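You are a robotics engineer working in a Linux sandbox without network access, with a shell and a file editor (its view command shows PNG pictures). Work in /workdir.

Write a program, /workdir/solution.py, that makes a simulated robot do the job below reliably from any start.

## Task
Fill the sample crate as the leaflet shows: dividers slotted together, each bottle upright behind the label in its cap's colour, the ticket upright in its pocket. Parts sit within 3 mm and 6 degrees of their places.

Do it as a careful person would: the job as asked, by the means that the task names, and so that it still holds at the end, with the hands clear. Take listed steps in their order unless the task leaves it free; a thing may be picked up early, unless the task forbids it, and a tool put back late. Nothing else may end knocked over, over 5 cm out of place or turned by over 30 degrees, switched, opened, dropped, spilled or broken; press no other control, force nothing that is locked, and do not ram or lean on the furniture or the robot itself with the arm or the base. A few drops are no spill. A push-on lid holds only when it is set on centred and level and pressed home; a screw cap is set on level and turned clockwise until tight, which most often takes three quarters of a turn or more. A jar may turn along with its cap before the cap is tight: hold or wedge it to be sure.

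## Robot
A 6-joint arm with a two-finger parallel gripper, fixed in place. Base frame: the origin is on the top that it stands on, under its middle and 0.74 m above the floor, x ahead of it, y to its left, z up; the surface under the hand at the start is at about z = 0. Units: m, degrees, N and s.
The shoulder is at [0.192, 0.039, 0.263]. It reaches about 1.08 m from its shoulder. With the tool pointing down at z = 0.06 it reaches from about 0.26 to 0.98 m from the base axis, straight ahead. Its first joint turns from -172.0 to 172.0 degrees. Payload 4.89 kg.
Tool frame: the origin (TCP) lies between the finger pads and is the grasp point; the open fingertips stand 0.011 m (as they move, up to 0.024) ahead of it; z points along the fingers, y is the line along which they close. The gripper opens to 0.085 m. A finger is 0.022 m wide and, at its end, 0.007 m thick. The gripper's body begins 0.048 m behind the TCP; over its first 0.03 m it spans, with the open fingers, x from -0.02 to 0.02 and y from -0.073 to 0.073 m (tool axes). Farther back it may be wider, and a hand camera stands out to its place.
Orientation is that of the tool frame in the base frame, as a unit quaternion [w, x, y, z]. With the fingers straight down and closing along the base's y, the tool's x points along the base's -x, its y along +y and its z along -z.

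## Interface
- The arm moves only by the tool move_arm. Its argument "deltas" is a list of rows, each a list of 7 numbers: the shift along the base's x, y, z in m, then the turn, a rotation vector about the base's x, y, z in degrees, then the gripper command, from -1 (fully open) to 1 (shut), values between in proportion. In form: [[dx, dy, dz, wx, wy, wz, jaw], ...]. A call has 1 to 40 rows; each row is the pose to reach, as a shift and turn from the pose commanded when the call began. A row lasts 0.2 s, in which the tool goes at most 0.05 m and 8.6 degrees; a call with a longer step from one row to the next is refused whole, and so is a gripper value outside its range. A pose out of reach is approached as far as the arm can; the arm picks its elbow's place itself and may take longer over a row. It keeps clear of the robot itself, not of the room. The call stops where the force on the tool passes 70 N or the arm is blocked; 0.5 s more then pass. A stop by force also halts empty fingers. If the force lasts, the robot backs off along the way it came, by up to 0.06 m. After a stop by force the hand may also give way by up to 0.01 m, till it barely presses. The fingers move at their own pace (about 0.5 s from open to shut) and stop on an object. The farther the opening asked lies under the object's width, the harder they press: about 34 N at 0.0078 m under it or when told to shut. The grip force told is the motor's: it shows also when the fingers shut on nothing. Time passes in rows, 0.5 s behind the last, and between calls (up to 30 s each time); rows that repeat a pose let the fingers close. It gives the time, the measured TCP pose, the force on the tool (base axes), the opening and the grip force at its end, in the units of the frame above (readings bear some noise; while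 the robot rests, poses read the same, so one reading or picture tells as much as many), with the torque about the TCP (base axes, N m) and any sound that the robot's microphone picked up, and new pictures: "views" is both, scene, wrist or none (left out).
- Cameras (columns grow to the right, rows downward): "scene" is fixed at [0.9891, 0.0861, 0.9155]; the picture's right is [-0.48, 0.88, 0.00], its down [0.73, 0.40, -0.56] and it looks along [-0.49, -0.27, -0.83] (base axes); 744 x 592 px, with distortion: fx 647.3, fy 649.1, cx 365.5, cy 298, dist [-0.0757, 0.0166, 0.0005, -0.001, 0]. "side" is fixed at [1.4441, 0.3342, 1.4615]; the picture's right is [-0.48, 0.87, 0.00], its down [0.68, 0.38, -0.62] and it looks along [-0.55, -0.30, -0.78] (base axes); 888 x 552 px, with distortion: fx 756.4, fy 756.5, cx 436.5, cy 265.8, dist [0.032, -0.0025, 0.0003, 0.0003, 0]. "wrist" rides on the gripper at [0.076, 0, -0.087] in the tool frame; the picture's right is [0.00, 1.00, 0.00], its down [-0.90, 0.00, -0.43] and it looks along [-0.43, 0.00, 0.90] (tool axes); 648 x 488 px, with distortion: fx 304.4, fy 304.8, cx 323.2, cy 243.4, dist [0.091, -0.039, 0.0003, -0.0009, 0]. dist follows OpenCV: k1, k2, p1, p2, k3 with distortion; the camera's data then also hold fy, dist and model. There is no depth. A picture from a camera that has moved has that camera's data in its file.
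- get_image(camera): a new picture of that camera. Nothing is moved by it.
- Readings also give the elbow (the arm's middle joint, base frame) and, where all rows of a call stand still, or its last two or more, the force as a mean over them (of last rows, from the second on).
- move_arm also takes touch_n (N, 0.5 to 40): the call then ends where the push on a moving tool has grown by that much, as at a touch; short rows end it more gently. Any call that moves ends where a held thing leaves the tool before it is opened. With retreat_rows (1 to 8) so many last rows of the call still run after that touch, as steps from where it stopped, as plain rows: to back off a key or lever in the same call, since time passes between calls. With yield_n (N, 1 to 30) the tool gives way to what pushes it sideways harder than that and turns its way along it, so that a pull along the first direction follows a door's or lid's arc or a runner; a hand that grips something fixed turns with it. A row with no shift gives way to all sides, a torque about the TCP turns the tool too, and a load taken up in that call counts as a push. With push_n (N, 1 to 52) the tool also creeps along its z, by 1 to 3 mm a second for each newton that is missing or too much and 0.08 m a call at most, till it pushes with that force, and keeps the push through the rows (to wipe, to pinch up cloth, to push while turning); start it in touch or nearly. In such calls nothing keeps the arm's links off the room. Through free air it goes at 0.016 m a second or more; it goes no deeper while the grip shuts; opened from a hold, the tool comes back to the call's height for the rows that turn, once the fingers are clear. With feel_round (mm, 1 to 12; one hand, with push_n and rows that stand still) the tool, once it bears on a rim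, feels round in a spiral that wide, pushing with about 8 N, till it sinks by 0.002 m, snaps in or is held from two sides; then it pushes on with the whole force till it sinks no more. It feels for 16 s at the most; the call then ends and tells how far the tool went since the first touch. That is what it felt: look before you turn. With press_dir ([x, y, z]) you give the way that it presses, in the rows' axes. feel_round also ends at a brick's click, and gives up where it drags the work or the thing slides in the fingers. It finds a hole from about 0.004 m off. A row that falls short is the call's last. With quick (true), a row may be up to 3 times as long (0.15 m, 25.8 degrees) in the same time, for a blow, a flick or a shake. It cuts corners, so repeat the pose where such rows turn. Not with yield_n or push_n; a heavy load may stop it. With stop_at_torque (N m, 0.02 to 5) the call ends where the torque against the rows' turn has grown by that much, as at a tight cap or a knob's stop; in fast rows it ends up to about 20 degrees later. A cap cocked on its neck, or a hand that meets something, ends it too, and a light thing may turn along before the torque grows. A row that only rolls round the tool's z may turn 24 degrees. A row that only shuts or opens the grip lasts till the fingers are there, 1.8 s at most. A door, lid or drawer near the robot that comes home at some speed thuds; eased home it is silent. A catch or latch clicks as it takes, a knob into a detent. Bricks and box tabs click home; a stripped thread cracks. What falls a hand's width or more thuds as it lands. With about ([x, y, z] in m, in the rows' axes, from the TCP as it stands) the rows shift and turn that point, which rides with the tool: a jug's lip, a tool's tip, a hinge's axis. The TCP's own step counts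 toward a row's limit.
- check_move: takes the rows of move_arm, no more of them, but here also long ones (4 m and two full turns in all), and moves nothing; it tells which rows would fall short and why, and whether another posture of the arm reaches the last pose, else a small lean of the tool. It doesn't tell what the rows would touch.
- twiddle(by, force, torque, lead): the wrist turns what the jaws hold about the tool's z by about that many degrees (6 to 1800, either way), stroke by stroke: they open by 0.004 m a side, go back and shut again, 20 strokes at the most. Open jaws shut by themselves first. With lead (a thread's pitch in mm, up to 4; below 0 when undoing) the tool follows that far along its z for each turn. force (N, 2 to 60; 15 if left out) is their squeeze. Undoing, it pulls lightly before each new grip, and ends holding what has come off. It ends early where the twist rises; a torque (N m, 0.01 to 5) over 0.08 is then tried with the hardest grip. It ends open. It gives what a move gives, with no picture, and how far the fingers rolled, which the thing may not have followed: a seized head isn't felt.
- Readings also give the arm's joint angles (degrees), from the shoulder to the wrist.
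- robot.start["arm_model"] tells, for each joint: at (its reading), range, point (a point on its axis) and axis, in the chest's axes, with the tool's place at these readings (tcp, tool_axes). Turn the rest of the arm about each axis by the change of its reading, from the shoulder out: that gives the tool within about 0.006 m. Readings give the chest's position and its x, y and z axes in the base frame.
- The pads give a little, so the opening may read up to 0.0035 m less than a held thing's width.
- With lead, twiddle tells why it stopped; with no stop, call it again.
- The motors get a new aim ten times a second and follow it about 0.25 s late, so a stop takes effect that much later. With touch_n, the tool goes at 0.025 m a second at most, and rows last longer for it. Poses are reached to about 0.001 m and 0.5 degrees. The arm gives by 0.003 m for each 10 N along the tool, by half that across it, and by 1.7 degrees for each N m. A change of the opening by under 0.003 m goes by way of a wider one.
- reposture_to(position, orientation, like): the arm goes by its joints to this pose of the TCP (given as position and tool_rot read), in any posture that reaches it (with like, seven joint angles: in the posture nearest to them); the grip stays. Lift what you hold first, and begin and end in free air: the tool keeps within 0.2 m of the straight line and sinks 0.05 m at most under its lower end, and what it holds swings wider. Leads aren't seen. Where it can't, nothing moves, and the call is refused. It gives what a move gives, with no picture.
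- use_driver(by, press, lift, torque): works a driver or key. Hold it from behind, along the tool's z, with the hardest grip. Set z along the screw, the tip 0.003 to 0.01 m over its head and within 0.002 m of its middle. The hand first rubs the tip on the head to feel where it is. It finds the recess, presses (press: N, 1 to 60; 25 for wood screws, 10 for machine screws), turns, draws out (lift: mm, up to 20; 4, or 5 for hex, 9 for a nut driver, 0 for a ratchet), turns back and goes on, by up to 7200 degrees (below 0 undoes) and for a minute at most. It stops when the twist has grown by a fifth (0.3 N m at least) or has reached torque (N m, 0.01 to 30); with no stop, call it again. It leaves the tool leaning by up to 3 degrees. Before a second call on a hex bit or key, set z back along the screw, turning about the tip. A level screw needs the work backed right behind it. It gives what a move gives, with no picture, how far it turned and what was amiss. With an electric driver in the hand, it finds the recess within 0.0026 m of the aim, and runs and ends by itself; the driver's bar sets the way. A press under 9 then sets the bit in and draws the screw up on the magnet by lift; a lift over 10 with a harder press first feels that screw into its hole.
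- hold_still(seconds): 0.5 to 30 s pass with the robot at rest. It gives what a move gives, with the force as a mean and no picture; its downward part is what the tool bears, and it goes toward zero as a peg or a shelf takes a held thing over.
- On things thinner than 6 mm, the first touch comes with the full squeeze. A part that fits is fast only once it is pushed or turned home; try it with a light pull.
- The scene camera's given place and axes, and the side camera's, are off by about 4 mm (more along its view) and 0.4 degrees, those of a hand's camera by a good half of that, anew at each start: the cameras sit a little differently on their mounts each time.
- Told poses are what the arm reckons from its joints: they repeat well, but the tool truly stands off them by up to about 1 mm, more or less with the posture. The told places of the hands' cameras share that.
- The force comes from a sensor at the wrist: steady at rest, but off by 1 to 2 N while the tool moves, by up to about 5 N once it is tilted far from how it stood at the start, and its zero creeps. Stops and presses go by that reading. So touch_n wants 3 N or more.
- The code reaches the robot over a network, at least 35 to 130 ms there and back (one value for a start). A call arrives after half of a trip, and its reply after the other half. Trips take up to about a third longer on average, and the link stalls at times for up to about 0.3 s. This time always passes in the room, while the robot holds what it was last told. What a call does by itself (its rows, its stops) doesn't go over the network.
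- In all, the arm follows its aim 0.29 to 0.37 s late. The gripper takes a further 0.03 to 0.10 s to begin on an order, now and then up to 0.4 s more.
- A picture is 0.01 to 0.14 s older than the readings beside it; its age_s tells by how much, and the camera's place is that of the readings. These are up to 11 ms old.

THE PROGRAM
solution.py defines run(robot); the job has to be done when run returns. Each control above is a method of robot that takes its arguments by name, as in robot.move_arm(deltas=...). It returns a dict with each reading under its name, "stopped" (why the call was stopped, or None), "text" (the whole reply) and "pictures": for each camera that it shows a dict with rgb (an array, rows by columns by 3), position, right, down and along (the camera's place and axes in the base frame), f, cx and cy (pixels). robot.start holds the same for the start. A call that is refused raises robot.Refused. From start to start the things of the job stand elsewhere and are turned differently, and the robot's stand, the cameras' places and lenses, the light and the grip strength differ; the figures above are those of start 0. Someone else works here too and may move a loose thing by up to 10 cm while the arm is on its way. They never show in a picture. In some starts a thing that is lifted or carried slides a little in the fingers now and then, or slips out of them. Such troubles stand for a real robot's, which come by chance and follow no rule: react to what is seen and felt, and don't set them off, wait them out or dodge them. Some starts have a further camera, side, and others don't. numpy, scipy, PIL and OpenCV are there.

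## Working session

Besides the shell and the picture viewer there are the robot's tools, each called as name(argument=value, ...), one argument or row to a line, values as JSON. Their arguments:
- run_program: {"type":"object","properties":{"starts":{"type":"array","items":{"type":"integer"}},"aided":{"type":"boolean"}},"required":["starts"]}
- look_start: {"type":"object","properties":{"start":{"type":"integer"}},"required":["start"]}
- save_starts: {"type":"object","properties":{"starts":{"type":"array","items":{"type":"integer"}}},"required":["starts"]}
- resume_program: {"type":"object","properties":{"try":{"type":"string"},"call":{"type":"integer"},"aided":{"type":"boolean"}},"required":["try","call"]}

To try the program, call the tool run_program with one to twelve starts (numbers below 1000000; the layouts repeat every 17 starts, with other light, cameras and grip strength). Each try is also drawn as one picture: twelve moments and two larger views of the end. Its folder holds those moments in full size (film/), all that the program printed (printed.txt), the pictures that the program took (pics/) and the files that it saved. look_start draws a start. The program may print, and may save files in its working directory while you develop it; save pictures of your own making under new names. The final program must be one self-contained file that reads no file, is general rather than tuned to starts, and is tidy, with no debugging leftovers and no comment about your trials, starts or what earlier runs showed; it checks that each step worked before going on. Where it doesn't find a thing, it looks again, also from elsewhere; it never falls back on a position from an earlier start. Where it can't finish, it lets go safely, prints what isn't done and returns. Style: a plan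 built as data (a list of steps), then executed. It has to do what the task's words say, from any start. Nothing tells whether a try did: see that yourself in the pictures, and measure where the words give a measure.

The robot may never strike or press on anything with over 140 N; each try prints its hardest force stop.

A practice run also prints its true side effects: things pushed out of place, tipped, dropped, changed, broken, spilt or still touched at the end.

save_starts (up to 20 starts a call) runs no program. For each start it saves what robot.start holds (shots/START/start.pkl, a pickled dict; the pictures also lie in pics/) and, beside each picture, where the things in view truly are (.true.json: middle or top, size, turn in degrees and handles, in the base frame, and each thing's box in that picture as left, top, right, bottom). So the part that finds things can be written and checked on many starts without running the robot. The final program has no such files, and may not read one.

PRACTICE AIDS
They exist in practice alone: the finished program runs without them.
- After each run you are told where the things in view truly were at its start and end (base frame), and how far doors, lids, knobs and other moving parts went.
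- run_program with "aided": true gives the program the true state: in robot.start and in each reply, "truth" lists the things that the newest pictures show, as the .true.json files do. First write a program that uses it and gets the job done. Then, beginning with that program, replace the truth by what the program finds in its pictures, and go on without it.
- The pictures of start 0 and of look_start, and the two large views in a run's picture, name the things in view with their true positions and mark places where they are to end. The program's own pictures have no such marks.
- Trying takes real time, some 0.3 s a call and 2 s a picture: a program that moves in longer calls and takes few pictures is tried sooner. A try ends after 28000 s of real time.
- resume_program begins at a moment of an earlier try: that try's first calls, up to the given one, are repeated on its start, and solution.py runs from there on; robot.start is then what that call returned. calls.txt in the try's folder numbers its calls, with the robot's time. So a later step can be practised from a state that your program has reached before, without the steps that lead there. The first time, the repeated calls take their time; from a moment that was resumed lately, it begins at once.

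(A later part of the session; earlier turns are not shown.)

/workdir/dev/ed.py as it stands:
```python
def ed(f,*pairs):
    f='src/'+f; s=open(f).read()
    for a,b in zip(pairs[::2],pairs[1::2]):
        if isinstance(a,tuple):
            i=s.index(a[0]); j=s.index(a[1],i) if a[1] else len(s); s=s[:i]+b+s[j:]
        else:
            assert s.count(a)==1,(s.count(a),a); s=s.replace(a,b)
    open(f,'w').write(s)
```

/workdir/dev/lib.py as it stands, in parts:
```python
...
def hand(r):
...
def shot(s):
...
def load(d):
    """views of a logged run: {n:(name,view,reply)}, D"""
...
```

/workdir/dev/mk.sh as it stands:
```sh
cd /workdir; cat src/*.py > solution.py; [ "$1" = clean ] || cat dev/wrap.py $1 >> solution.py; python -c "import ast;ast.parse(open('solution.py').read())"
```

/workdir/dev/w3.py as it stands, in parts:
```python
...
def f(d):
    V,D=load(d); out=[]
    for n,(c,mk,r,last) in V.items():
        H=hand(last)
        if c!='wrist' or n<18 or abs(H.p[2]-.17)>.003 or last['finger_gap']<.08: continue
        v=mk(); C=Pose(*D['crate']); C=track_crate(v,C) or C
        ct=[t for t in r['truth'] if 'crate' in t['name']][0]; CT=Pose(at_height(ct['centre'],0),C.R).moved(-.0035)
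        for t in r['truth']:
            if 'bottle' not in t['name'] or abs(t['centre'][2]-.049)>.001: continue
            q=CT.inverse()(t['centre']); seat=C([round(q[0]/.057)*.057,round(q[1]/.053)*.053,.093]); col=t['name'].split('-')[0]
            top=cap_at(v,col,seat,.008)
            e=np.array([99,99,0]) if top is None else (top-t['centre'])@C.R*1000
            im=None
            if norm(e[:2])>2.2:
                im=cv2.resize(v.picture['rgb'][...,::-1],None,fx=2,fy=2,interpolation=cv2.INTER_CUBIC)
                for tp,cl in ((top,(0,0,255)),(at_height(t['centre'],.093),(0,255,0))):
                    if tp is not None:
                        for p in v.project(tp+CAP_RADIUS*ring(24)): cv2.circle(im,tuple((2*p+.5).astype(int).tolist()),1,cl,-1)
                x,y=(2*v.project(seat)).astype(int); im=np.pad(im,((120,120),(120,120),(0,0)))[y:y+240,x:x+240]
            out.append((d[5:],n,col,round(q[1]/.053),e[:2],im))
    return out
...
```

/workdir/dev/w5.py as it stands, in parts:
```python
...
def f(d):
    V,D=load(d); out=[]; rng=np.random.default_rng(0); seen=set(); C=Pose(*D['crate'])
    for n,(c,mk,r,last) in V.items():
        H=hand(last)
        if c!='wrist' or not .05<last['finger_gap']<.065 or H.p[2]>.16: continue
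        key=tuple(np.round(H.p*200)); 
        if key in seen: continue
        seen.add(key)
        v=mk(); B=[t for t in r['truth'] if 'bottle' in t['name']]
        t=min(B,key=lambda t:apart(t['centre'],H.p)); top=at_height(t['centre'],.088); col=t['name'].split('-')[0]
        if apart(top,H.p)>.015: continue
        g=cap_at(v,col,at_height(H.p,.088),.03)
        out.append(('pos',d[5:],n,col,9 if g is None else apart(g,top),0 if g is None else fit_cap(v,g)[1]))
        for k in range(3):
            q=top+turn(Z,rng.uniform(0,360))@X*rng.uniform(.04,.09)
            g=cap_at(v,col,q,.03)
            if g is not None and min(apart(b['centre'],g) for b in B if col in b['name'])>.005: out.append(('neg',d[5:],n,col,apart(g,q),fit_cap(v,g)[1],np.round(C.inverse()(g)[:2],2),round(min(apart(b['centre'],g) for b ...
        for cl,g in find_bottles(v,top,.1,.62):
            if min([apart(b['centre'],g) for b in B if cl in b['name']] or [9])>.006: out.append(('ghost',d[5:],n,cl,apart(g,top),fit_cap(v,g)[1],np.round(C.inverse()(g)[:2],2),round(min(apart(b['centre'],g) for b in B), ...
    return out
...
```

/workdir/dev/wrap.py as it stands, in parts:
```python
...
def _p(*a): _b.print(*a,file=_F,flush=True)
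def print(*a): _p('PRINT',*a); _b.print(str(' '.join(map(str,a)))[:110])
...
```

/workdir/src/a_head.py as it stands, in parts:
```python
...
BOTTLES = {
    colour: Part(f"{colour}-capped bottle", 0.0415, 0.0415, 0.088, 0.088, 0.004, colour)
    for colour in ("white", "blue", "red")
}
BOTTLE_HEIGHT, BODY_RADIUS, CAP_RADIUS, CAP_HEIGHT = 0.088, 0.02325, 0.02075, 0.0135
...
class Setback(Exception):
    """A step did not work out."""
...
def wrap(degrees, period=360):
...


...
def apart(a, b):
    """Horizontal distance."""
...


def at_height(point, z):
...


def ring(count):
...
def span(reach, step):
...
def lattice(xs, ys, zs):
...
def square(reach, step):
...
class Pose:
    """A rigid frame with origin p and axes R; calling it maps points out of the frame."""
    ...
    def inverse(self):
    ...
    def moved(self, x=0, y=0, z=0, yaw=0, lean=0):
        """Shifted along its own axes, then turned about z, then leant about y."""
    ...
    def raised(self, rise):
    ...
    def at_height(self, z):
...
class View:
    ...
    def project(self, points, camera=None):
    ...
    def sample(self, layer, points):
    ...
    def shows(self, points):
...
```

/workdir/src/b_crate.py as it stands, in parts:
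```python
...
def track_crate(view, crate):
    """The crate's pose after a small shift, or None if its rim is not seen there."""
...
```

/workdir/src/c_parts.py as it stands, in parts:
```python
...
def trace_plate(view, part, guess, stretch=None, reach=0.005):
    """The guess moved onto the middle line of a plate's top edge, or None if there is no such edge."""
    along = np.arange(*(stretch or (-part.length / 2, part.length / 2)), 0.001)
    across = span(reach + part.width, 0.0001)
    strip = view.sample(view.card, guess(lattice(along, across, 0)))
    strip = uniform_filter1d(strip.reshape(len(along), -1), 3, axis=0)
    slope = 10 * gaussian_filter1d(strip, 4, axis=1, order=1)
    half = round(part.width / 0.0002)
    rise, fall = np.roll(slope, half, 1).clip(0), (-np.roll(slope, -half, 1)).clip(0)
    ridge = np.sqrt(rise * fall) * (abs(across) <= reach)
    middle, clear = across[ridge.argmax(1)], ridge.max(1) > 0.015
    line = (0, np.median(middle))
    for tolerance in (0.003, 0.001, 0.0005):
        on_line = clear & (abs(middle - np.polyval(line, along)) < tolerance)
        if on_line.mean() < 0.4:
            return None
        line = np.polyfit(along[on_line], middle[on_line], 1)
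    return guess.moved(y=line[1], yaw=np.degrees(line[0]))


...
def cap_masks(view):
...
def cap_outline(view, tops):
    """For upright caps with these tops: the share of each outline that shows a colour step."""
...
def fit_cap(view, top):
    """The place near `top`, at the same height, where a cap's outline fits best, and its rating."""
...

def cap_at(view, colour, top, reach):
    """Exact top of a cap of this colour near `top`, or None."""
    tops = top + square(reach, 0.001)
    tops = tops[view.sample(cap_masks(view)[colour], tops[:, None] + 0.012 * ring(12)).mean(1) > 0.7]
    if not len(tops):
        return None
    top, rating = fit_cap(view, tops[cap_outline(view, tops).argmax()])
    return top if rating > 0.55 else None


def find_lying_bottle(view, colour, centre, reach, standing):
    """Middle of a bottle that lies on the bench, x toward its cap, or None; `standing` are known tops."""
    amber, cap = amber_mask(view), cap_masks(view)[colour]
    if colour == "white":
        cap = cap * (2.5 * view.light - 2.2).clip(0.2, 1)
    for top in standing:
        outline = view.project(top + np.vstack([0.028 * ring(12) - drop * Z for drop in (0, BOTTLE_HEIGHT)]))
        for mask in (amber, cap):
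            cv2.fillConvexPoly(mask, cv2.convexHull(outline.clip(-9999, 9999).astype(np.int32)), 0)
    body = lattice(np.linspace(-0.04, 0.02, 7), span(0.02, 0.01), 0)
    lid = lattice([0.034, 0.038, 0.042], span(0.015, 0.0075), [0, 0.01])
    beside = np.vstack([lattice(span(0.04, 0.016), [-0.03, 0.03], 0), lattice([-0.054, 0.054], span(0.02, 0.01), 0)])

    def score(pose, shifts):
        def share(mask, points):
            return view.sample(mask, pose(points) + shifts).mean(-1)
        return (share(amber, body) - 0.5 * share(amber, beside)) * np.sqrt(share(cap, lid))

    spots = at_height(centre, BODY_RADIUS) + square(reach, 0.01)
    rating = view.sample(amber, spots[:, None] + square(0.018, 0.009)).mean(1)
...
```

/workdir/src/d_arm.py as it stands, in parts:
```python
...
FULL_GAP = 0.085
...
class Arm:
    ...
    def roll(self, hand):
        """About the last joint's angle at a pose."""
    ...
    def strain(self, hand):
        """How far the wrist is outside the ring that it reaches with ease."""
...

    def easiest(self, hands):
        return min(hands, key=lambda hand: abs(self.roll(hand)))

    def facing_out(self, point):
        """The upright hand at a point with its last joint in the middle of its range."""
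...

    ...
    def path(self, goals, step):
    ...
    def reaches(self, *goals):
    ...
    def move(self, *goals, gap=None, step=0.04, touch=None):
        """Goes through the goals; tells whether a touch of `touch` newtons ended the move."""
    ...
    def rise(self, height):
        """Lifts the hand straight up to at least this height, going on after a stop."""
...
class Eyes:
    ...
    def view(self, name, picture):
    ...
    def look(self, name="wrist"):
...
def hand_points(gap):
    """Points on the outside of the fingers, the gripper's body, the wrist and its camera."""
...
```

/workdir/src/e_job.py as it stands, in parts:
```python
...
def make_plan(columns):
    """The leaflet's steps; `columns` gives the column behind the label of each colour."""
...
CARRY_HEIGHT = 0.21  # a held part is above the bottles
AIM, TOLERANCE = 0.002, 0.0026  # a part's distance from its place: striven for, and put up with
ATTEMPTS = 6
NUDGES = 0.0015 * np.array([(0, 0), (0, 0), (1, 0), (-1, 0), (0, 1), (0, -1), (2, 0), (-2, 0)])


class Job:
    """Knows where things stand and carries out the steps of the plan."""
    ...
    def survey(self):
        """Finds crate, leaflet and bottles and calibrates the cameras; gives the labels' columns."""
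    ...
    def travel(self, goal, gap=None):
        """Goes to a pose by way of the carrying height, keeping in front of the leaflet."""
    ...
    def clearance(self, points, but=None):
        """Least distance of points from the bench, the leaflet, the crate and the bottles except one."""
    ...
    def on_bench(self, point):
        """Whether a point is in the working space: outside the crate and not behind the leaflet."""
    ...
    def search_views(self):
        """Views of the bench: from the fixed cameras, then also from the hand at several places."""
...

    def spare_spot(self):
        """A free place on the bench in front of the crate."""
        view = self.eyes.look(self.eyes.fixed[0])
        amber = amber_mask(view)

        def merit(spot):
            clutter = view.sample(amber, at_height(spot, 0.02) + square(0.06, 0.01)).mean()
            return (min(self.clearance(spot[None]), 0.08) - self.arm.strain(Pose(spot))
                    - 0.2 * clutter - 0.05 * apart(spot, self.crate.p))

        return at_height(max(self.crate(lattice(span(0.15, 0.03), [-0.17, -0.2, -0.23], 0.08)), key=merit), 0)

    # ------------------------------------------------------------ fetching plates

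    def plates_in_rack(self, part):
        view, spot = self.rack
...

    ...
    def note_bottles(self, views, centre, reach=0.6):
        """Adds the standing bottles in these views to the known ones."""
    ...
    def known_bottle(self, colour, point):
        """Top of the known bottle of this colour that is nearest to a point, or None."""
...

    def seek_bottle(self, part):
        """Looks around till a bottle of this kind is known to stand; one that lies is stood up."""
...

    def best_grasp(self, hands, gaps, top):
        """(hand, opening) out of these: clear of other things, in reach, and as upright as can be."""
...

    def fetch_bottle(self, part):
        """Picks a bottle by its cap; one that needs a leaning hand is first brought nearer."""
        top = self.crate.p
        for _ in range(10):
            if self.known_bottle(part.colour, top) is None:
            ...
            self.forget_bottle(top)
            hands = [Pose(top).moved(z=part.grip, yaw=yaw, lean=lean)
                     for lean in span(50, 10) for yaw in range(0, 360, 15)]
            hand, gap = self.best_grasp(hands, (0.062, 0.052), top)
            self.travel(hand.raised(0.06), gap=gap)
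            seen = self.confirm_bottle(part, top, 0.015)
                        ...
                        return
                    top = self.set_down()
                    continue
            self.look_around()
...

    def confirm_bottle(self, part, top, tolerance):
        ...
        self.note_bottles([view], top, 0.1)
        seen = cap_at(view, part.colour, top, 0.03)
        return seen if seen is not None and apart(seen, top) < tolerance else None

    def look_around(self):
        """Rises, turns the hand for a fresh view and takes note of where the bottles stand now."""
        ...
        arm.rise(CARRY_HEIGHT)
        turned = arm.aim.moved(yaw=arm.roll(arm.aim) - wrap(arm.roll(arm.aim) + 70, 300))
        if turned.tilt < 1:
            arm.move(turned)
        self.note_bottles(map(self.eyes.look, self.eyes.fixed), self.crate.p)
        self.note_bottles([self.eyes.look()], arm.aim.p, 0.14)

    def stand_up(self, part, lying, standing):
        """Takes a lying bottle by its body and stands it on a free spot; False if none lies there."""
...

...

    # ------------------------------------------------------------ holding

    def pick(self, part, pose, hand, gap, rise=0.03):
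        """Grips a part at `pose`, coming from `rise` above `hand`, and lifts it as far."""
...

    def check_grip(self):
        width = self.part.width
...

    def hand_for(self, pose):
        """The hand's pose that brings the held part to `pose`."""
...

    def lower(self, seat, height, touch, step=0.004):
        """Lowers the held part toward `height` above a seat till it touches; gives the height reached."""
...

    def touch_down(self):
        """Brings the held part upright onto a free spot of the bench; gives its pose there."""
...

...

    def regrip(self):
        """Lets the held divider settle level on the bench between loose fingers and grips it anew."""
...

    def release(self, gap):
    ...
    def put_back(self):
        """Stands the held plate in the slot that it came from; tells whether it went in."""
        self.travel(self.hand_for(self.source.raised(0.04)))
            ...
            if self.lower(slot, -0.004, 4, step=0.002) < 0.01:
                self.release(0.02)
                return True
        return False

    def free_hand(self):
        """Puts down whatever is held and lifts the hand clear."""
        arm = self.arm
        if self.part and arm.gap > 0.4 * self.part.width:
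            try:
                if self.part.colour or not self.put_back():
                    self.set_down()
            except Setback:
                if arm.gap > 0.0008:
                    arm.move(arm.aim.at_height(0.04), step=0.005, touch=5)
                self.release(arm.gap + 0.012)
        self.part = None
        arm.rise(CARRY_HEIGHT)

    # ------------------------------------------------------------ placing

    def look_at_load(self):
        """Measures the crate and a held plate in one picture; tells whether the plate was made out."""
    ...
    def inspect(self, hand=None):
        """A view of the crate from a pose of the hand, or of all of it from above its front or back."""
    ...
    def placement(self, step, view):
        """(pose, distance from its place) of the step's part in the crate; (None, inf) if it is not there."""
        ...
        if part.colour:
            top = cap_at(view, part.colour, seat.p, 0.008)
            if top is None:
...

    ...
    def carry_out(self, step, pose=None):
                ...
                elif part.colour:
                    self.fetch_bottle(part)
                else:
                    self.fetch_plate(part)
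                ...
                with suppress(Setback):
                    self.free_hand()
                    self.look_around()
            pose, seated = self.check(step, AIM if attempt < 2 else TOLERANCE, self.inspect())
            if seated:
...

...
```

```bash
cd /workdir && grep -A22 "INJECT" runs/012_start26/log.txt | cut -c1-110 | tail -22; cat > dev/w6.py <<'E'
from lib import *
ims=[]
for d in sorted(glob.glob(f'runs/{sys.argv[1]}_*')):
    V,D=load(d); res=[]; im=None
    for n,(c,mk,r,last) in V.items():
        L=[t for t in r['truth'] if 'bottle' in t['name'] and t['tilt']>60 and t['centre'][2]<.03]
        if not L or len(res)>=5: continue
        t=L[0]; v=mk(); C=Pose(*D['crate'])
        st=[at_height(b['centre'],.088) for b in r['truth'] if 'bottle' in b['name'] and b['tilt']<5 and b['centre'][2]<.046]
        p=find_lying_bottle(v,t['name'].split('-')[0],C.p,.65,st)
        res.append((n,c,p and (np.round(p.inverse()(t['centre'])[:2]*1000).tolist(),round(p.yaw))))
        if c=='scene' and im is None:
            im=v.picture['rgb'][...,::-1].copy()
            if p: cv2.arrowedLine(im,*[tuple(v.project(p([x,0,0])).astype(int).tolist()) for x in(-.044,.044)],(0,255,0))
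            x,y=v.project(np.array(t['centre'])).astype(int); ims.append(cv2.resize(np.pad(im,((110,110),(110,110),(0,0)))[y:y+220,x:x+220],None,fx=1.5,fy=1.5))
    print(d[5:],res)
cv2.imwrite('v/a.png',np.hstack(ims))
E
python -W ignore dev/w6.py 012
```

```text
  185 307.7 11  [ 0.2766 -0.4917  0.2054] J7 -33.5 0.0 [1.1, 0.0, -1.2]  
PRINT white-capped bottle: it is not in the fingers
  186 308.6 1  [ 0.2767 -0.4917  0.2098] J7 -33.5 0.0 [0.1, 0.0, -0.4]  
  187 311.2 9  [ 0.2768 -0.4919  0.2098] J7 36.3 0.0 [1.0, -0.1, 0.1]  
  188 get_image scene {'taken': ''}
  189 get_image side {'taken': ''}
  190 get_image wrist {'taken': ''}
LOOK_AROUND None
  191 317.1 18  [ 0.2864 -0.5484  0.17  ] J7 -80.5 0.0848 [0.2, 0.0, -0.3]  
  192 get_image wrist {'taken': ''}
PLACEMENT ('white-capped bottle', inf, 'true', '[ 1.4 53.3  0. ] yaw 71.1 tilt 0')
  193 320.0 10  [ 0.2972 -0.5134  0.1603] J7 -31.9 0.0848 [-0.2, 0.5, -0.9]  
  194 get_image wrist {'taken': ''}
PLACEMENT ('white-capped bottle', 8.3, 'true', '[ 1.1 53.3  0. ] yaw 71.1 tilt 0')
  195 321.8 5  [ 0.2742 -0.4832  0.163 ] J7 -33.7 0.052 [1.5, 0.5, -0.3]  
  196 323.0 2  [ 0.2743 -0.483   0.1267] J7 -33.7 0.052 [1.2, 1.8, -0.3]  
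  197 324.9 1 6 [ 0.2742 -0.4829  0.0969] J7 -33.7 0.052 [0.1, 0.6, -1.0]  
  198 326.2 1  [ 0.2742 -0.4829  0.0968] J7 -33.7 0.0 [0.4, 0.6, -0.8]  
PRINT white-capped bottle: it is not in the fingers
  199 327.8 4  [ 0.2744 -0.4833  0.2101] J7 -33.7 0.0 [0.2, 0.2, -1.1]  
  200 330.3 9  [ 0.2745 -0.4834  0.21  ] J7 36.4 0.0 [0.3, 0.4, -0.8]  
  201 get_image scene {'taken': ''}
012_start16 [(223, 'scene', ([-3.0, 0.0], 46)), (224, 'side', ([-7.0, 7.0], 50)), (225, 'wrist', ([-2.0, -0.0], 52)), (227, 'wrist', ([-7.0, 5.0], 46)), (229, 'wrist', ([-5.0, -1.0], 40))]
012_start17 [(211, 'scene', ([-7.0, 2.0], -102)), (212, 'side', ([-2.0, 0.0], -106)), (213, 'wrist', ([-4.0, 1.0], -100)), (215, 'wrist', ([-11.0, 4.0], -116)), (217, 'wrist', ([-8.0, -4.0], -104))]
012_start26 [(188, 'scene', ([-3.0, -21.0], 64)), (189, 'side', ([-3.0, -1.0], -10)), (190, 'wrist', None), (192, 'wrist', None), (194, 'wrist', None)]
```

View /workdir/v/a.png

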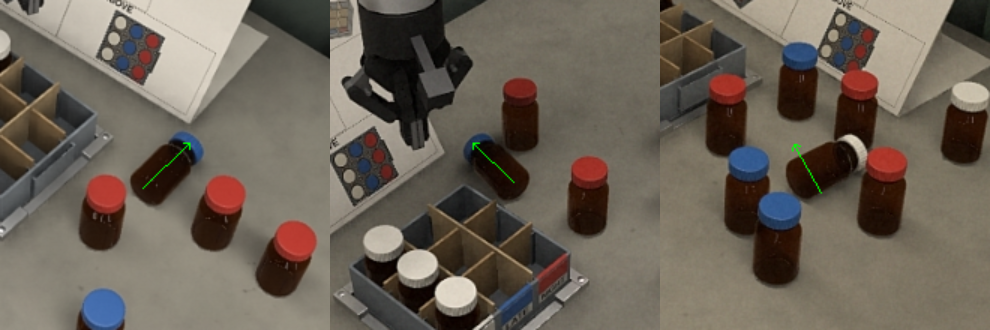

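```bash
cd /workdir && python - <<'E'
import sys; sys.path.append('dev')
from ed import ed
ed('c_parts.py','def cap_at(view, colour, top, reach):\n    """Exact top of a cap of this colour near `top`, or None."""','def cap_at(view, colour, top, reach, least):\n    """Exact top of a cap of this colour near `top` whose outline rates at `least`, or None."""',
'return top if rating > 0.55 else None','return top if rating >= least else None')
ed('e_job.py','cap_at(view, part.colour, top, 0.03)','cap_at(view, part.colour, top, 0.03, 0.58)','cap_at(view, part.colour, seat.p, 0.008)','cap_at(view, part.colour, seat.p, 0.006, 0.7)')
E
sed -i 's/,\.03)$/,.03,.58)/' dev/w5.py; sed -i 's/seat,.008)/seat,.006,.7)/' dev/w3.py
cat > dev/w7.py <<'E'
from lib import *
from multiprocessing import Pool
def f(d):
    V,D=load(d); out=[]; plan=make_plan(dict(white=-.057,blue=0,red=.057))
    for n,(c,mk,r,last) in V.items():
        H=hand(last)
        if c!='wrist' or not .155<H.p[2]<.175 or last['finger_gap']<.08: continue
        v=mk(); C=Pose(*D['crate']); C=track_crate(v,C) or C
        j=Job.__new__(Job); j.crate=C; j.seat_of=lambda st:C@st.place
        for i,st in enumerate(plan):
            seat=C@st.place; there=any(st.part.name in t['name'] and apart(t['centre'],seat.p)<.008 for t in r['truth'])
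            if st.part.colour:
                g=cap_at(v,st.part.colour,seat.p,.006,0); val=0 if g is None else fit_cap(v,g)[1]
            else: val=min(j.placement(st,v)[1]*1000,50 if j.placement(st,v)[0] else 99)
            out.append((st.part.name,there,H.p[2]>.165,val,d[5:],n,i))
    return out
R=sum(Pool(2).map(f,[d for k in sys.argv[1:] for d in glob.glob(f'runs/{k}_*')]),[])
for k in sorted({r[:3] for r in R}):
    A=np.sort([r[3] for r in R if r[:3]==k]).round(2); print(k[0],'there' if k[1] else 'empty','whole' if k[2] else 'close',len(A),A[:3],A[-3:])
E
python -W ignore dev/w7.py 010 011 012 2>&1 | tail -24
```

```text
blue-capped bottle empty close 126 [0 0 0] [0 0 0]
blue-capped bottle empty whole 423 [0 0 0] [0 0 0]
blue-capped bottle there close 24 [0.   0.   0.54] [0.9 0.9 0.9]
blue-capped bottle there whole 219 [0.84 0.84 0.84] [0.92 0.92 0.92]
long divider empty close 48 [99 99 99] [99 99 99]
long divider empty whole 60 [99 99 99] [99 99 99]
long divider there close 52 [0.01 0.01 0.07] [99. 99. 99.]
long divider there whole 368 [0.01 0.01 0.01] [99. 99. 99.]
red-capped bottle empty close 150 [0 0 0] [0 0 0]
red-capped bottle empty whole 534 [0 0 0] [0 0 0]
red-capped bottle there whole 108 [0.82 0.82 0.82] [0.9 0.9 0.9]
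short divider empty close 54 [99 99 99] [99 99 99]
short divider empty whole 114 [99 99 99] [99 99 99]
short divider there close 46 [0.01 0.01 0.02] [50. 50. 99.]
short divider there whole 314 [0. 0. 0.] [ 1.03 99.   99.  ]
ticket empty close 50 [99 99 99] [99 99 99]
ticket empty whole 194 [99 99 99] [99 99 99]
ticket there whole 20 [-1.8 -1.8 -1.7] [-0.7  -0.7  -0.61]
white-capped bottle empty close 99 [0. 0. 0.] [0.61 0.62 0.62]
white-capped bottle empty whole 278 [0. 0. 0.] [0.66 0.67 0.69]
white-capped bottle there close 51 [0.  0.  0.8] [0.94 0.94 0.94]
white-capped bottle there whole 364 [0.73 0.74 0.74] [0.93 0.93 0.93]
```

```bash
cd /workdir && cat > dev/w8.py <<'E'
from lib import *
from multiprocessing import Pool
def f(d):
    V,D=load(d); out=[]; plan=make_plan(dict(white=-.057,blue=0,red=.057))
    for n,(c,mk,r,last) in V.items():
        H=hand(last)
        if c!='wrist' or not .165<H.p[2]<.175 or last['finger_gap']<.08 or n<20: continue
        v=mk(); C=Pose(*D['crate']); C=track_crate(v,C) or C
        g=cv2.morphologyEx(v.colour,cv2.MORPH_GRADIENT,np.ones((3,3))).max(-1)
        for i,st in enumerate(plan[4:13]):
            seat=C@st.place; there=any('white' in t['name'] and apart(t['centre'],seat.p)<.008 for t in r['truth'])
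            t=cap_at(v,'white',seat.p,.006,.5)
            if t is None: continue
            P=t+np.vstack([.008*ring(16),.013*ring(24),.017*ring(32)]); P=P[v.shows(P)]
            out.append((there,fit_cap(v,t)[1],v.sample(cap_masks(v)['white'],P).mean(),(v.sample(g,P)>.1).mean(),(v.sample(g,P)>.2).mean(),np.median(v.sample(v.light,P)),i))
    return out
R=np.array(sum(Pool(2).map(f,[d for k in sys.argv[1:] for d in glob.glob(f'runs/{k}_*')]),[]))
for k in(1,0):
    A=R[R[:,0]==k]; print(k,len(A),np.bincount(A[:,-1].astype(int))); print(np.percentile(A[:,1:-1],[0,3,50,97,100],axis=0).T.round(2))
A=R[R[:,0]==1]; print(A[np.argsort(A[:,1])[:3]].round(2))
E
python -W ignore dev/w8.py 010 011 012 2>&1 | tail -24
```

```text
1 364 [139 118 107]
[[0.73 0.78 0.9  0.93 0.93]
 [1.   1.   1.   1.   1.  ]
 [0.   0.   0.   0.   0.02]
 [0.   0.   0.   0.   0.  ]
 [0.83 0.93 1.26 1.52 1.64]]
0 291 [ 10   0  27  30   0 113  24   0  87]
[[0.5  0.52 0.6  0.72 0.75]
 [0.4  0.46 0.7  0.88 0.91]
 [0.18 0.25 0.33 0.75 0.82]
 [0.06 0.08 0.18 0.42 0.51]
 [0.27 0.32 0.46 0.69 0.95]]
[[1.   0.73 1.   0.   0.   0.94 0.  ]
 [1.   0.74 1.   0.   0.   0.92 0.  ]
 [1.   0.74 1.   0.   0.   0.91 0.  ]]
```

```bash
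cd /workdir && python - <<'E'
import sys; sys.path.append('dev')
from ed import ed
ed('c_parts.py',('def cap_at(','def find_lying_bottle'),'''def cap_at(view, colour, top, reach):
    """Exact top of a cap of this colour near `top` in a close view, or None."""
    mask = cap_masks(view)[colour]
    if colour == "white":  # grey things have this colour too, but are not as plain as a cap
        mask *= cv2.morphologyEx(view.colour, cv2.MORPH_GRADIENT, np.ones((3, 3))).mean(-1) < 0.12
    tops = top + square(reach, 0.001)
    tops = tops[view.sample(mask, tops[:, None] + 0.012 * ring(12)).mean(1) > 0.7]
    if not len(tops):
        return None
    top, outline = fit_cap(view, tops[cap_outline(view, tops).argmax()])
    face = top + np.vstack([0.008 * ring(16), 0.013 * ring(24), 0.017 * ring(32)])
    coloured = (view.sample(mask, face) > 0.5) | ~view.shows(face)
    return top if outline * coloured.mean() > 0.58 else None


''')
ed('e_job.py','top, 0.03, 0.58)','top, 0.03)','seat.p, 0.006, 0.7)','seat.p, 0.006)')
E
sed -i 's/,\.03,.58)$/,.03)/' dev/w5.py; sed -i 's/seat,.006,.7)/seat,.006)/' dev/w3.py
cat >> dev/lib.py <<'E'
import inspect as _I
_s=open('src/c_parts.py').read(); _s=_s[_s.index('def cap_at('):_s.index('def find_lying')]
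import re as _re
exec(_re.sub(r'return top if (.*) > [\d.]+ else None',r'return \1',_s).replace('def cap_at','def cap_val').replace('return None','return 0'))
E
sed -i 's/g=cap_at(v,st.part.colour,seat.p,.006,0); val=0 if g is None else fit_cap(v,g)\[1\]/val=cap_val(v,st.part.colour,seat.p,.006)/' dev/w7.py
sed -i 's/0 if g is None else fit_cap(v,g)\[1\]/cap_val(v,col,at_height(H.p,.088),.03)/; s/apart(g,q),fit_cap(v,g)\[1\]/apart(g,q),cap_val(v,col,q,.03)/' dev/w5.py
python -W ignore dev/w7.py 010 011 012 2>&1 | grep -e white -e "bottle there whole"; python -W ignore dev/w5.py 010 011 012 2>&1 | tail -14
```

```text
blue-capped bottle there whole 219 [0.84 0.84 0.84] [0.92 0.92 0.92]
red-capped bottle there whole 108 [0.82 0.82 0.82] [0.9 0.9 0.9]
white-capped bottle empty close 99 [0. 0. 0.] [0.25 0.26 0.29]
white-capped bottle empty whole 278 [0. 0. 0.] [0.43 0.46 0.48]
white-capped bottle there close 51 [0.  0.  0.8] [0.94 0.94 0.94]
white-capped bottle there whole 364 [0.73 0.74 0.74] [0.93 0.93 0.93]
white 77 err [0.7 1.4 1.6] rating [0.61 0.65 0.65 0.68 0.68]
blue 81 err [0.8 1.4 1.6] rating [0.8  0.81 0.82 0.82 0.82]
red 50 err [0.8 1.3 1.4] rating [0.78 0.79 0.79 0.81 0.82]
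neg 3
   012_start17 239 blue 0.041 0.67 [ 0.29 -0.1 ] 0.006
   011_start15 193 blue 0.04 0.66 [ 0.26 -0.18] 0.007
   011_start17 238 blue 0.041 0.63 [ 0.21 -0.17] 0.007
ghost 0
[]
```

```bash
cd /workdir && python - <<'E'
import sys; sys.path.append('dev')
from ed import ed
ed('c_parts.py','def cap_at(view, colour, top, reach):\n    """Exact top of a cap of this colour near `top` in a close view, or None."""',
'def cap_at(view, colour, top, reach, least):\n    """Exact top of a cap of this colour near `top` in a close view; None if it rates under `least`."""',
'coloured.mean() > 0.58','coloured.mean() > least')
ed('e_job.py','top, 0.03)','top, 0.03, 0.5)','seat.p, 0.006)','seat.p, 0.006, 0.6)',
('    def spare_spot(','    # ------------------------------------------------------------ fetching plates'),'''    def spare_spot(self):
        """A place in front of the crate where the bench is seen to be bare."""
        view = self.eyes.look(self.eyes.fixed[0])
        bare = cap_masks(view)["white"] * (view.light > 0.3)

        def merit(spot):
            return (min(self.clearance(spot[None]), 0.08) - self.arm.strain(Pose(spot))
                    + 0.2 * view.sample(bare, at_height(spot, 0.02) + square(0.06, 0.01)).mean()
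                    + 0.2 * min(apart(spot, self.source.p), 0.2) - 0.05 * apart(spot, self.crate.p))

        spots = self.crate(lattice(span(0.15, 0.03), [-0.17, -0.2, -0.23], 0.08))
        return at_height(max(spots, key=merit), 0)

''',
('    def seek_bottle(','    def best_grasp('),'''    def lying_bottle(self, part, view, centre, reach):
        lying = find_lying_bottle(view, part.colour, centre, reach, [top for _, top in self.bottles])
        return lying if lying and self.on_bench(lying.p) else None

    def seek_bottle(self, part):
        """Looks around till a bottle of this kind is known to stand; one that lies is stood up."""
        for view in self.search_views():
            self.note_bottles([view], self.crate.p)
            if self.known_bottle(part.colour, self.crate.p) is not None:
                return
            lying = self.lying_bottle(part, view, self.crate.p, 0.65)
            if lying and self.stand_up(part, lying.p):
                return
        raise Setback(f"no {part.name} is to be seen")

''',
'''    def fetch_bottle(self, part):
        """Picks a bottle by its cap; one that needs a leaning hand is first brought nearer."""
        top = self.crate.p
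''','''    def hands_at(self, point):
        """Upright and leaning hands at a point, turned every way."""
        return [Pose(point).moved(yaw=yaw, lean=lean) for lean in span(50, 10) for yaw in range(0, 360, 15)]

    def fetch_bottle(self, part, top):
        """Picks the bottle nearest to `top` by its cap; one that needs a leaning hand is brought nearer."""
''',
('            hands = [Pose(top).moved(z=part.grip','            self.travel(hand.raised(0.06)'),'''            hand, gap = self.best_grasp(self.hands_at(top + part.grip * Z), (0.062, 0.052), top)
''',
'                    top = self.set_down()\n','                    top = self.set_down()\n',
'self.fetch_bottle(part)\n','self.fetch_bottle(part, self.crate.p)\n',
'def best_grasp(self, hands, gaps, top):','def best_grasp(self, hands, gaps, top=None):',
('    def stand_up(','    # ------------------------------------------------------------ holding'),'''    def body_grasp(self, lying):
        """(hand, opening) for a lying bottle, leaning toward its cap if there is room; None if boxed in."""
        for leans in ([(0, 20), (0, 30), (180, -45), (180, -52)], [(0, 0), (180, 0), (0, -20), (180, 20)]):
            with suppress(Setback):
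                hands = [lying.moved(0.004, 0, 0.005, yaw, lean) for yaw, lean in leans]
                return self.best_grasp(hands, (0.075, 0.06))
        return None

    def stand_up(self, part, spot):
        """Stands up the bottle that lies at a spot, first making room for the hand; False if none does."""
        for _ in range(8):
            self.travel(*self.best_grasp(self.hands_at(at_height(spot, 0.14)), [FULL_GAP]))
            view = self.eyes.look()
            self.note_bottles([view], spot, 0.14)
            lying = self.lying_bottle(part, view, spot, 0.1)
            if lying is None:
                return False
            grasp, spot = self.body_grasp(lying), lying.p
            if grasp:
                hand, gap = grasp
                self.travel(hand.at_height(0.13), gap)
                self.pick(part, lying @ LYING, hand, gap, rise=0.08)
                upright = hand.R[:, 2] @ lying.R[:, 0] > 0.1
                spot = self.set_down(upright)
                if upright:
                    return True
            elif self.bottles:
                colour, top = min(self.bottles, key=lambda bottle: apart(bottle[1], spot))
                self.fetch_bottle(BOTTLES[colour], top)
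                self.set_down()
        raise Setback(f"a {part.name} lies where the hand cannot get at it")

''',
('    def touch_down(','    def regrip('),'''    def touch_down(self, upright=True):
        """Brings the held part onto a free spot of the bench; gives its pose there."""
        arm, spot, points = self.arm, Pose(self.spare_spot(), self.crate.R), hand_points(0.07)
        rest = Pose(self.part.height * Z) if upright else LYING.raised(BODY_RADIUS)
        seats = [spot.moved(yaw=yaw) @ rest for yaw in range(0, 360, 15 if self.part.colour else 180)]
        for seat in sorted(seats, key=lambda seat: abs(arm.roll(self.hand_for(seat)))):
            hand = self.hand_for(seat)
            if self.clearance(hand(points)) > 0.004 and arm.reaches(hand.at_height(CARRY_HEIGHT), hand):
                self.travel(hand.raised(0.05))
                self.lower(seat, -0.02, 5)
                return seat
        raise Setback("there is no room to set it down")

    def set_down(self, upright=True):
        """Puts the held part on a free spot and lets go of it; gives the place of its top."""
        top = self.touch_down(upright).p
        if self.part.colour and upright:
            self.bottles.append((self.part.colour, top))
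        self.release(0.07)
        return top

''',
'ATTEMPTS = 6\n','ATTEMPTS = 6\nLYING = Pose().moved(BOTTLE_HEIGHT / 2, lean=90)  # a lying bottle\'s frame, seen from its middle\n')
E
sed -i 's/\[\\d.\]+ else None/least else None/' dev/lib.py; sed -i 's/seat.p,.006)/seat.p,.006,.6)/' dev/w7.py; sed -i 's/seat,.006)/seat,.006,.6)/' dev/w3.py; sed -i 's/,\.03)/,.03,.5)/g' dev/w5.py
python dev/lint.py | grep -v 'unused local'
cat > dev/inj2.py <<'E'

_N={}
def _nth(k):
    _N[k]=_N.get(k,0)+1; return _N[k]
def _run(robot):
    job=Job(robot); job.survey()
    for c in ('white','red'):
        try:
            part=BOTTLES[c]; job.fetch_bottle(part,job.crate.p); p=job.source.p
            a=job.arm; a.move(a.aim.moved(lean=-42).raised(-.012),step=.01); a.move(gap=.06); a.move(a.aim.raised(.06)); _p('INJECT topple',c); job.part=None
            job.inspect(); job.look_around()
            print(c,job.stand_up(part,p))
        except Setback as e:
            print(c,e); job.free_hand()
    job.inspect(); job.eyes.look('scene')
E
sh dev/mk.sh dev/inj2.py
```

```text
UNDEF top colour
long lines [581, 1002, 1192, 1230, 1261] 1283
```

run_program(
  starts=[17,26,16],
  aided=true,
)

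```text
start 17: the program ran to its end; ended at 216 s after 135 calls; force stops 0; side effects: none; picture: runs/013_start17/film.png
truly, at the start (base frame, m): long divider middle [0.81, -0.325, 0.036], turned 180.0 degrees; short divider middle [0.81, -0.245, 0.036], turned 180.0 degrees; long divider middle [0.81, -0.365, 0.036], turned 180.0 degrees; short divider middle [0.81, -0.285, 0.037], turned 180.0 degrees; lot ticket middle [0.81, -0.206, 0.04], turned 180.0 degrees; white-capped bottle middle [0.275, -0.274, 0.044], turned -20.0 degrees; white-capped bottle middle [0.473, -0.077, 0.044], turned 149.0 degrees; white-capped bottle middle [0.223, -0.451, 0.044], turned 104.0 degrees; blue-capped bottle middle [0.335, -0.107, 0.044], turned -100.0 degrees; blue-capped bottle middle [0.392, -0.364, 0.044], turned 64.0 degrees; blue-capped bottle middle [0.26, -0.186, 0.044], turned -129.0 degrees; red-capped bottle middle [0.374, -0.243, 0.044], turned -88.0 degrees; red-capped bottle middle [0.317, -0.403, 0.044], turned 88.0 degrees; red-capped bottle middle [0.174, -0.255, 0.044], turned -7.0 degrees; sample crate middle [0.547, -0.275, 0.028], turned 180.0 degrees; leaflet middle [0.615, -0.546, 0.133], turned -178.0 degrees
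truly, at the end (base frame, m): long divider middle [0.81, -0.325, 0.036], turned 180.0 degrees; short divider middle [0.81, -0.245, 0.036], turned 180.0 degrees; long divider middle [0.81, -0.365, 0.036], turned 180.0 degrees; short divider middle [0.81, -0.285, 0.037], turned 180.0 degrees; lot ticket middle [0.81, -0.206, 0.04], turned 180.0 degrees; white-capped bottle middle [0.275, -0.274, 0.044], turned -20.0 degrees; white-capped bottle middle [0.46, -0.106, 0.044], turned -139.0 degrees; white-capped bottle middle [0.223, -0.451, 0.044], turned 104.0 degrees; blue-capped bottle middle [0.335, -0.107, 0.044], turned -100.0 degrees; blue-capped bottle middle [0.392, -0.364, 0.044], turned 64.0 degrees; blue-capped bottle middle [0.26, -0.186, 0.044], turned -129.0 degrees; red-capped bottle middle [0.55, -0.046, 0.044], turned -18.0 degrees; red-capped bottle middle [0.317, -0.403, 0.044], turned 88.0 degrees; red-capped bottle middle [0.174, -0.255, 0.044], turned -7.0 degrees; sample crate middle [0.547, -0.275, 0.028], turned 180.0 degrees; leaflet middle [0.615, -0.546, 0.133], turned -178.0 degrees
white True
red True

start 26: the program ran to its end; ended at 114 s after 71 calls; force stops 0; side effects: none; picture: runs/013_start26/film.png
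truly, at the start (base frame, m): long divider middle [0.325, -0.29, 0.036], turned -90.0 degrees; short divider middle [0.245, -0.29, 0.036], turned -90.0 degrees; long divider middle [0.365, -0.29, 0.036], turned -90.0 degrees; short divider middle [0.285, -0.29, 0.037], turned -90.0 degrees; lot ticket middle [0.206, -0.29, 0.04], turned -90.0 degrees; white-capped bottle middle [0.274, -0.825, 0.044], turned 70.0 degrees; white-capped bottle middle [0.118, -0.725, 0.044], turned -61.0 degrees; white-capped bottle middle [0.446, -0.904, 0.044], turned -117.0 degrees; blue-capped bottle middle [0.147, -0.896, 0.044], turned -1.0 degrees; blue-capped bottle middle [0.362, -0.721, 0.044], turned 144.0 degrees; blue-capped bottle middle [0.176, -0.825, 0.044], turned -77.0 degrees; red-capped bottle middle [0.25, -0.714, 0.044], turned 47.0 degrees; red-capped bottle middle [0.369, -0.807, 0.044], turned -164.0 degrees; red-capped bottle middle [0.281, -0.919, 0.044], turned 114.0 degrees; sample crate middle [0.275, -0.553, 0.028], turned -90.0 degrees
truly, at the end (base frame, m): long divider middle [0.325, -0.29, 0.036], turned -90.0 degrees; short divider middle [0.245, -0.29, 0.036], turned -90.0 degrees; long divider middle [0.365, -0.29, 0.036], turned -90.0 degrees; short divider middle [0.285, -0.29, 0.037], turned -90.0 degrees; lot ticket middle [0.206, -0.29, 0.04], turned -90.0 degrees; white-capped bottle middle [0.281, -0.835, 0.044], turned 70.0 degrees; white-capped bottle middle [0.106, -0.4, 0.044], turned -168.0 degrees; white-capped bottle middle [0.446, -0.904, 0.044], turned -117.0 degrees; blue-capped bottle middle [0.147, -0.896, 0.044], turned -1.0 degrees; blue-capped bottle middle [0.362, -0.721, 0.044], turned 144.0 degrees; blue-capped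 bottle middle [0.176, -0.825, 0.044], turned -77.0 degrees; red-capped bottle middle [0.251, -0.705, 0.024], turned 0.0 degrees; red-capped bottle middle [0.369, -0.807, 0.044], turned -164.0 degrees; red-capped bottle middle [0.281, -0.919, 0.044], turned 114.0 degrees; sample crate middle [0.275, -0.552, 0.028], turned -90.0 degrees; leaflet middle [0.548, -0.607, 0.133], turned -93.0 degrees
white True
red a pose is out of reach
tep=0.015)
    ~~~~~~~~~~~~~^^^^^^^^^^^^^^^^^^^^^^^^^^^^^^^^^^^^^^^^
  File "solution.py", line 1328, in _move
    r=_mv(s,*a,**k); _RES.append((_S['n'],*s.aim.p,*(s.pose.p-s.aim.p),*Rotation.from_matrix(s.pose.R@s.aim.R.T).as_rotvec(degrees=True),r)); return r
  File "solution.py", line 696, in move
    raise Setback(stopped or "a pose is out of reach")
<run_path>.Setback: a pose is out of reach

start 16: the program ran to its end; ended at 177 s after 113 calls; force stops 0; side effects: none; picture: runs/013_start16/film.png
truly, at the start (base frame, m): long divider middle [0.435, 0.024, 0.036], turned -45.0 degrees; short divider middle [0.378, -0.032, 0.036], turned -45.0 degrees; long divider middle [0.463, 0.053, 0.036], turned -45.0 degrees; short divider middle [0.406, -0.004, 0.037], turned -45.0 degrees; lot ticket middle [0.351, -0.059, 0.04], turned -45.0 degrees; white-capped bottle middle [0.777, -0.39, 0.044], turned 115.0 degrees; white-capped bottle middle [0.556, -0.421, 0.044], turned -53.0 degrees; white-capped bottle middle [0.952, -0.325, 0.044], turned -96.0 degrees; blue-capped bottle middle [0.716, -0.572, 0.044], turned 28.0 degrees; blue-capped bottle middle [0.773, -0.266, 0.044], turned -145.0 degrees; blue-capped bottle middle [0.683, -0.463, 0.044], turned 1.0 degrees; red-capped bottle middle [0.697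, -0.327, 0.044], turned 53.0 degrees; red-capped bottle middle [0.823, -0.331, 0.044], turned -142.0 degrees; red-capped bottle middle [0.886, -0.389, 0.044], turned 151.0 degrees; leaflet middle [0.725, 0.034, 0.133], turned -41.0 degrees; sample crate middle [0.586, -0.197, 0.028], turned -45.0 degrees
truly, at the end (base frame, m): long divider middle [0.435, 0.024, 0.036], turned -45.0 degrees; short divider middle [0.378, -0.032, 0.036], turned -45.0 degrees; long divider middle [0.463, 0.053, 0.036], turned -45.0 degrees; short divider middle [0.406, -0.004, 0.037], turned -45.0 degrees; lot ticket middle [0.351, -0.059, 0.04], turned -45.0 degrees; white-capped bottle middle [0.777, -0.39, 0.044], turned 115.0 degrees; white-capped bottle middle [0.527, -0.464, 0.044], turned -171.0 degrees; white-capped bottle middle [0.952, -0.325, 0.044], turned -96.0 degrees; blue-capped bottle middle [0.716, -0.572, 0.044], turned 28.0 degrees; blue-capped bottle middle [0.773, -0.266, 0.044], turned -145.0 degrees; blue-capped bottle middle [0.683, -0.463, 0.044], turned 1.0 degrees; red-capped bottle middle [0.316, -0.251, 0.044], turned -71.0 degrees; red-capped bottle middle [0.823, -0.331, 0.044], turned -142.0 degrees; red-capped bottle middle [0.886, -0.389, 0.044], turned 151.0 degrees; sample crate middle [0.586, -0.197, 0.028], turned -45.0 degrees; leaflet middle [0.725, 0.034, 0.133], turned -41.0 degrees
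white a pose is out of reach
red True
```

```bash
cd /workdir && for s in 26 16; do grep -B4 -A5 "PRINT.*out of reach" runs/013_start$s/log.txt | cut -c1-260; echo; done; python - <<'E'
import sys; sys.path.append('dev')
from lib import *
for s in (26,16,17):
    D=pickle.load(open(f'runs/013_start{s}/log.pkl','rb')); k0=0
    for n,k,r in D['log']:
        if k=='move_arm' and any(a.startswith('out of reach') for a in r) and k0<1: k0+=1; print(s,n,r['joint angles'],round(hand(r).tilt),r['text'][:260])
    print([(t['name'][:3],t['tilt']) for t in [r for n,k,r in D['log'] if r.get('truth')][-1]['truth'] if t['tilt']>3])
print(shot(0)[0]['arm_model']['range'])
E
```

```text
  62 99.7 2  [ 0.2505 -0.7134  0.1216] J7 4.3 0.0403 [0.3, 0.5, -1.2]  
  63 101.8 6  [ 0.2506 -0.7136  0.1098] J7 2.8 0.0403 [0.3, -0.3, 0.3]  
  64 103.1 1  [ 0.2505 -0.7135  0.1098] J7 2.7 0.0605 [0.7, 0.5, -1.0]  
  65 104.2 2  [ 0.2499 -0.7112  0.1396] J7 2.7 0.0605 [0.3, 0.4, 0.0]  {'out of reach, approached as far as the arm can': 'row 2 (row 2: joint 3 at its end (1 is at the shoulder); short by 0.03 m and 0.0 degrees)'}
PRINT red a pose is out of reach
  66 get_image scene {'taken': ''}
  67 check_move  {'every row is in reach': ''}
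  68 105.5 10  [ 0.2499 -0.7087  0.1628] J7 2.4 0.0605 [-0.2, 0.6, 0.4]  {'out of reach, approached as far as the arm can': 'row 1 (row 1: joint 3 at its end (1 is at the shoulder); short by 0.012 m and 0.0 degrees)'}
  69 111.2 25 5 [ 0.2491 -0.7087  0.0401] J7 2.4 0.0605 [0.5, 0.6, 0.3]  
  70 112.4 1  [ 0.2491 -0.7087  0.04  ] J7 2.4 0.0733 [0.5, 1.0, -0.3]  

  52 80.4 4  [ 0.5268 -0.4688  0.0974] J7 8.8 0.0468 [-0.4, 2.1, 0.2]  
  53 83.9 18 5 [ 0.5268 -0.4689  0.0496] J7 8.8 0.0464 [-0.3, 1.0, -0.5] stopped in row 15: the force on the tool changed by as much  
  54 85.0 1  [ 0.5268 -0.4689  0.0495] J7 8.8 0.0708 [-0.5, 1.2, -0.2]  
  55 86.6 4  [ 0.5254 -0.5021  0.0628] J7 8.6 0.0708 [-0.9, 1.8, 0.2]  {'out of reach, approached as far as the arm can': 'row 4 (row 4: joint 3 at its end (1 is at the shoulder); short by 0.014 m and 0.0 degrees)'}
PRINT white a pose is out of reach
  56 88.1 5  [ 0.5245 -0.501   0.161 ] J7 8.7 0.0708 [-0.8, 2.0, -0.7]  {'out of reach, approached as far as the arm can': 'row 4 (row 4: joint 3 at its end (1 is at the shoulder); short by 0.02 m and 0.0 degrees)'}
  57 89.3 2  [ 0.5233 -0.4985  0.1858] J7 8.7 0.0708 [-1.0, 1.2, -0.1]  {'out of reach, approached as far as the arm can': 'row 2 (row 2: joint 3 at its end (1 is at the shoulder); short by 0.025 m and 0.0 degrees)'}
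  58 90.3 1  [ 0.5222 -0.4972  0.2093] J7 8.8 0.0708 [-1.5, 1.3, -1.0]  
  59 check_move  {'every row is in reach': ''}
  60 94.3 13  [ 0.7002 -0.3293  0.1519] J7 21.7 0.0616 [-1.0, 0.2, 0.7]  

26 65 [-86.3, 80.7, 0.0, 1.2, 40.4, 87.7, 2.7] 42 time: 104.2
position: [0.2499, -0.7112, 0.1396]
tool_rot: [-0.252, 0.66, 0.662, 0.25]
contact_force: [0.3, 0.4, 0.0]
torque: [-0.01, 0.07, -0.02]
finger_gap: 0.0605
grasp_force: 0.1
joint angles: [-86.3, 80.7, 0.0, 1.2, 40.4, 87.7, 2.7]
elbow: [0.0939, -0.4181
[('red', 90)]
16 55 [-66.5, 90.2, 0.0, 3.0, 25.1, 67.6, 8.6] 70 time: 86.6
position: [0.5254, -0.5021, 0.0628]
tool_rot: [-0.403, 0.581, 0.578, 0.407]
contact_force: [-0.9, 1.8, 0.2]
torque: [-0.18, -0.02, -0.08]
finger_gap: 0.0708
grasp_force: 0.2
joint angles: [-66.5, 90.2, 0.0, 3.0, 25.1, 67.6, 8.6]
elbow: [0.236, -0.38
[]
[]
[[-170.0, 170.0], [-95.0, 112.0], [0.0, 0.0], [2.0, 164.0], [-66.0, 273.0], [-170.0, 170.0], [-175.0, 175.0]]
```

```bash
cd /workdir && python - <<'E'
import sys; sys.path.append('dev')
from ed import ed
ed('e_job.py',
('        for seat in sorted(seats,','                self.travel(hand.raised(0.05))'),'''        for seat in sorted(seats, key=lambda seat: arm.effort(self.hand_for(seat))):
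            hand = self.hand_for(seat)
            way = [hand.at_height(CARRY_HEIGHT), hand, hand.moved(z=0.05).at_height(CARRY_HEIGHT)]
            if self.clearance(hand(points)) > 0.004 and arm.reaches(*way):
''',
('    def free_hand(','    # ------------------------------------------------------------ placing'),'''    def free_hand(self):
        """Puts down whatever is held: where it came from, on a free spot, or else right below."""
        arm = self.arm
        with suppress(Setback):
            if self.holding() and not self.part.colour:
                self.put_back()
        with suppress(Setback):
            if self.holding():
                self.set_down()
        with suppress(Setback):
            if self.part and arm.gap > 0.0008:
                arm.move(arm.aim.at_height(0.04), step=0.005, touch=5)
                self.release(arm.gap + 0.012)
        self.part = None
        arm.rise(CARRY_HEIGHT)

''',
('    def check_grip(','    def hand_for('),'''    def holding(self):
        """Whether the fingers stand as far apart as the picked part is thick."""
        part, gap = self.part, self.arm.gap
        return part is not None and max(0.4 * part.width, part.width - 0.005) < gap < part.width + 0.007

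    def check_grip(self):
        if not self.holding():
            raise Setback("it is not in the fingers")

''',
'"""Stands the held plate in the slot that it came from; tells whether it went in."""','"""Tries to stand the held plate in the slot that it came from."""',
'''                self.release(0.02)
                return True
        return False
''','''                self.release(0.02)
                return
''',
'''                with suppress(Setback):
                    self.free_hand()
                    self.look_around()
''','''                self.free_hand()
                self.look_around()
''',
'''        with suppress(Setback):
            job.free_hand()
''','''        job.free_hand()
''',
'''        turned = arm.aim.moved(yaw=arm.roll(arm.aim) - wrap(arm.roll(arm.aim) + 70, 300))
        if turned.tilt < 1:
            arm.move(turned)
''','''        with suppress(Setback):
            if arm.aim.tilt < 1:
                arm.move(arm.aim.moved(yaw=arm.roll(arm.aim) - wrap(arm.roll(arm.aim) + 70, 300)))
''')
ed('d_arm.py',('    def easiest(','    def facing_out'),'''    def effort(self, hand):
        return abs(self.roll(hand)) + 1000 * self.strain(hand)

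    def easiest(self, hands):
        return min(hands, key=self.effort)

''')
E
python dev/lint.py | grep -v 'unused local'; sh dev/mk.sh
```

```text
UNDEF top colour
long lines [581, 1005, 1201, 1239, 1269] 1290
```

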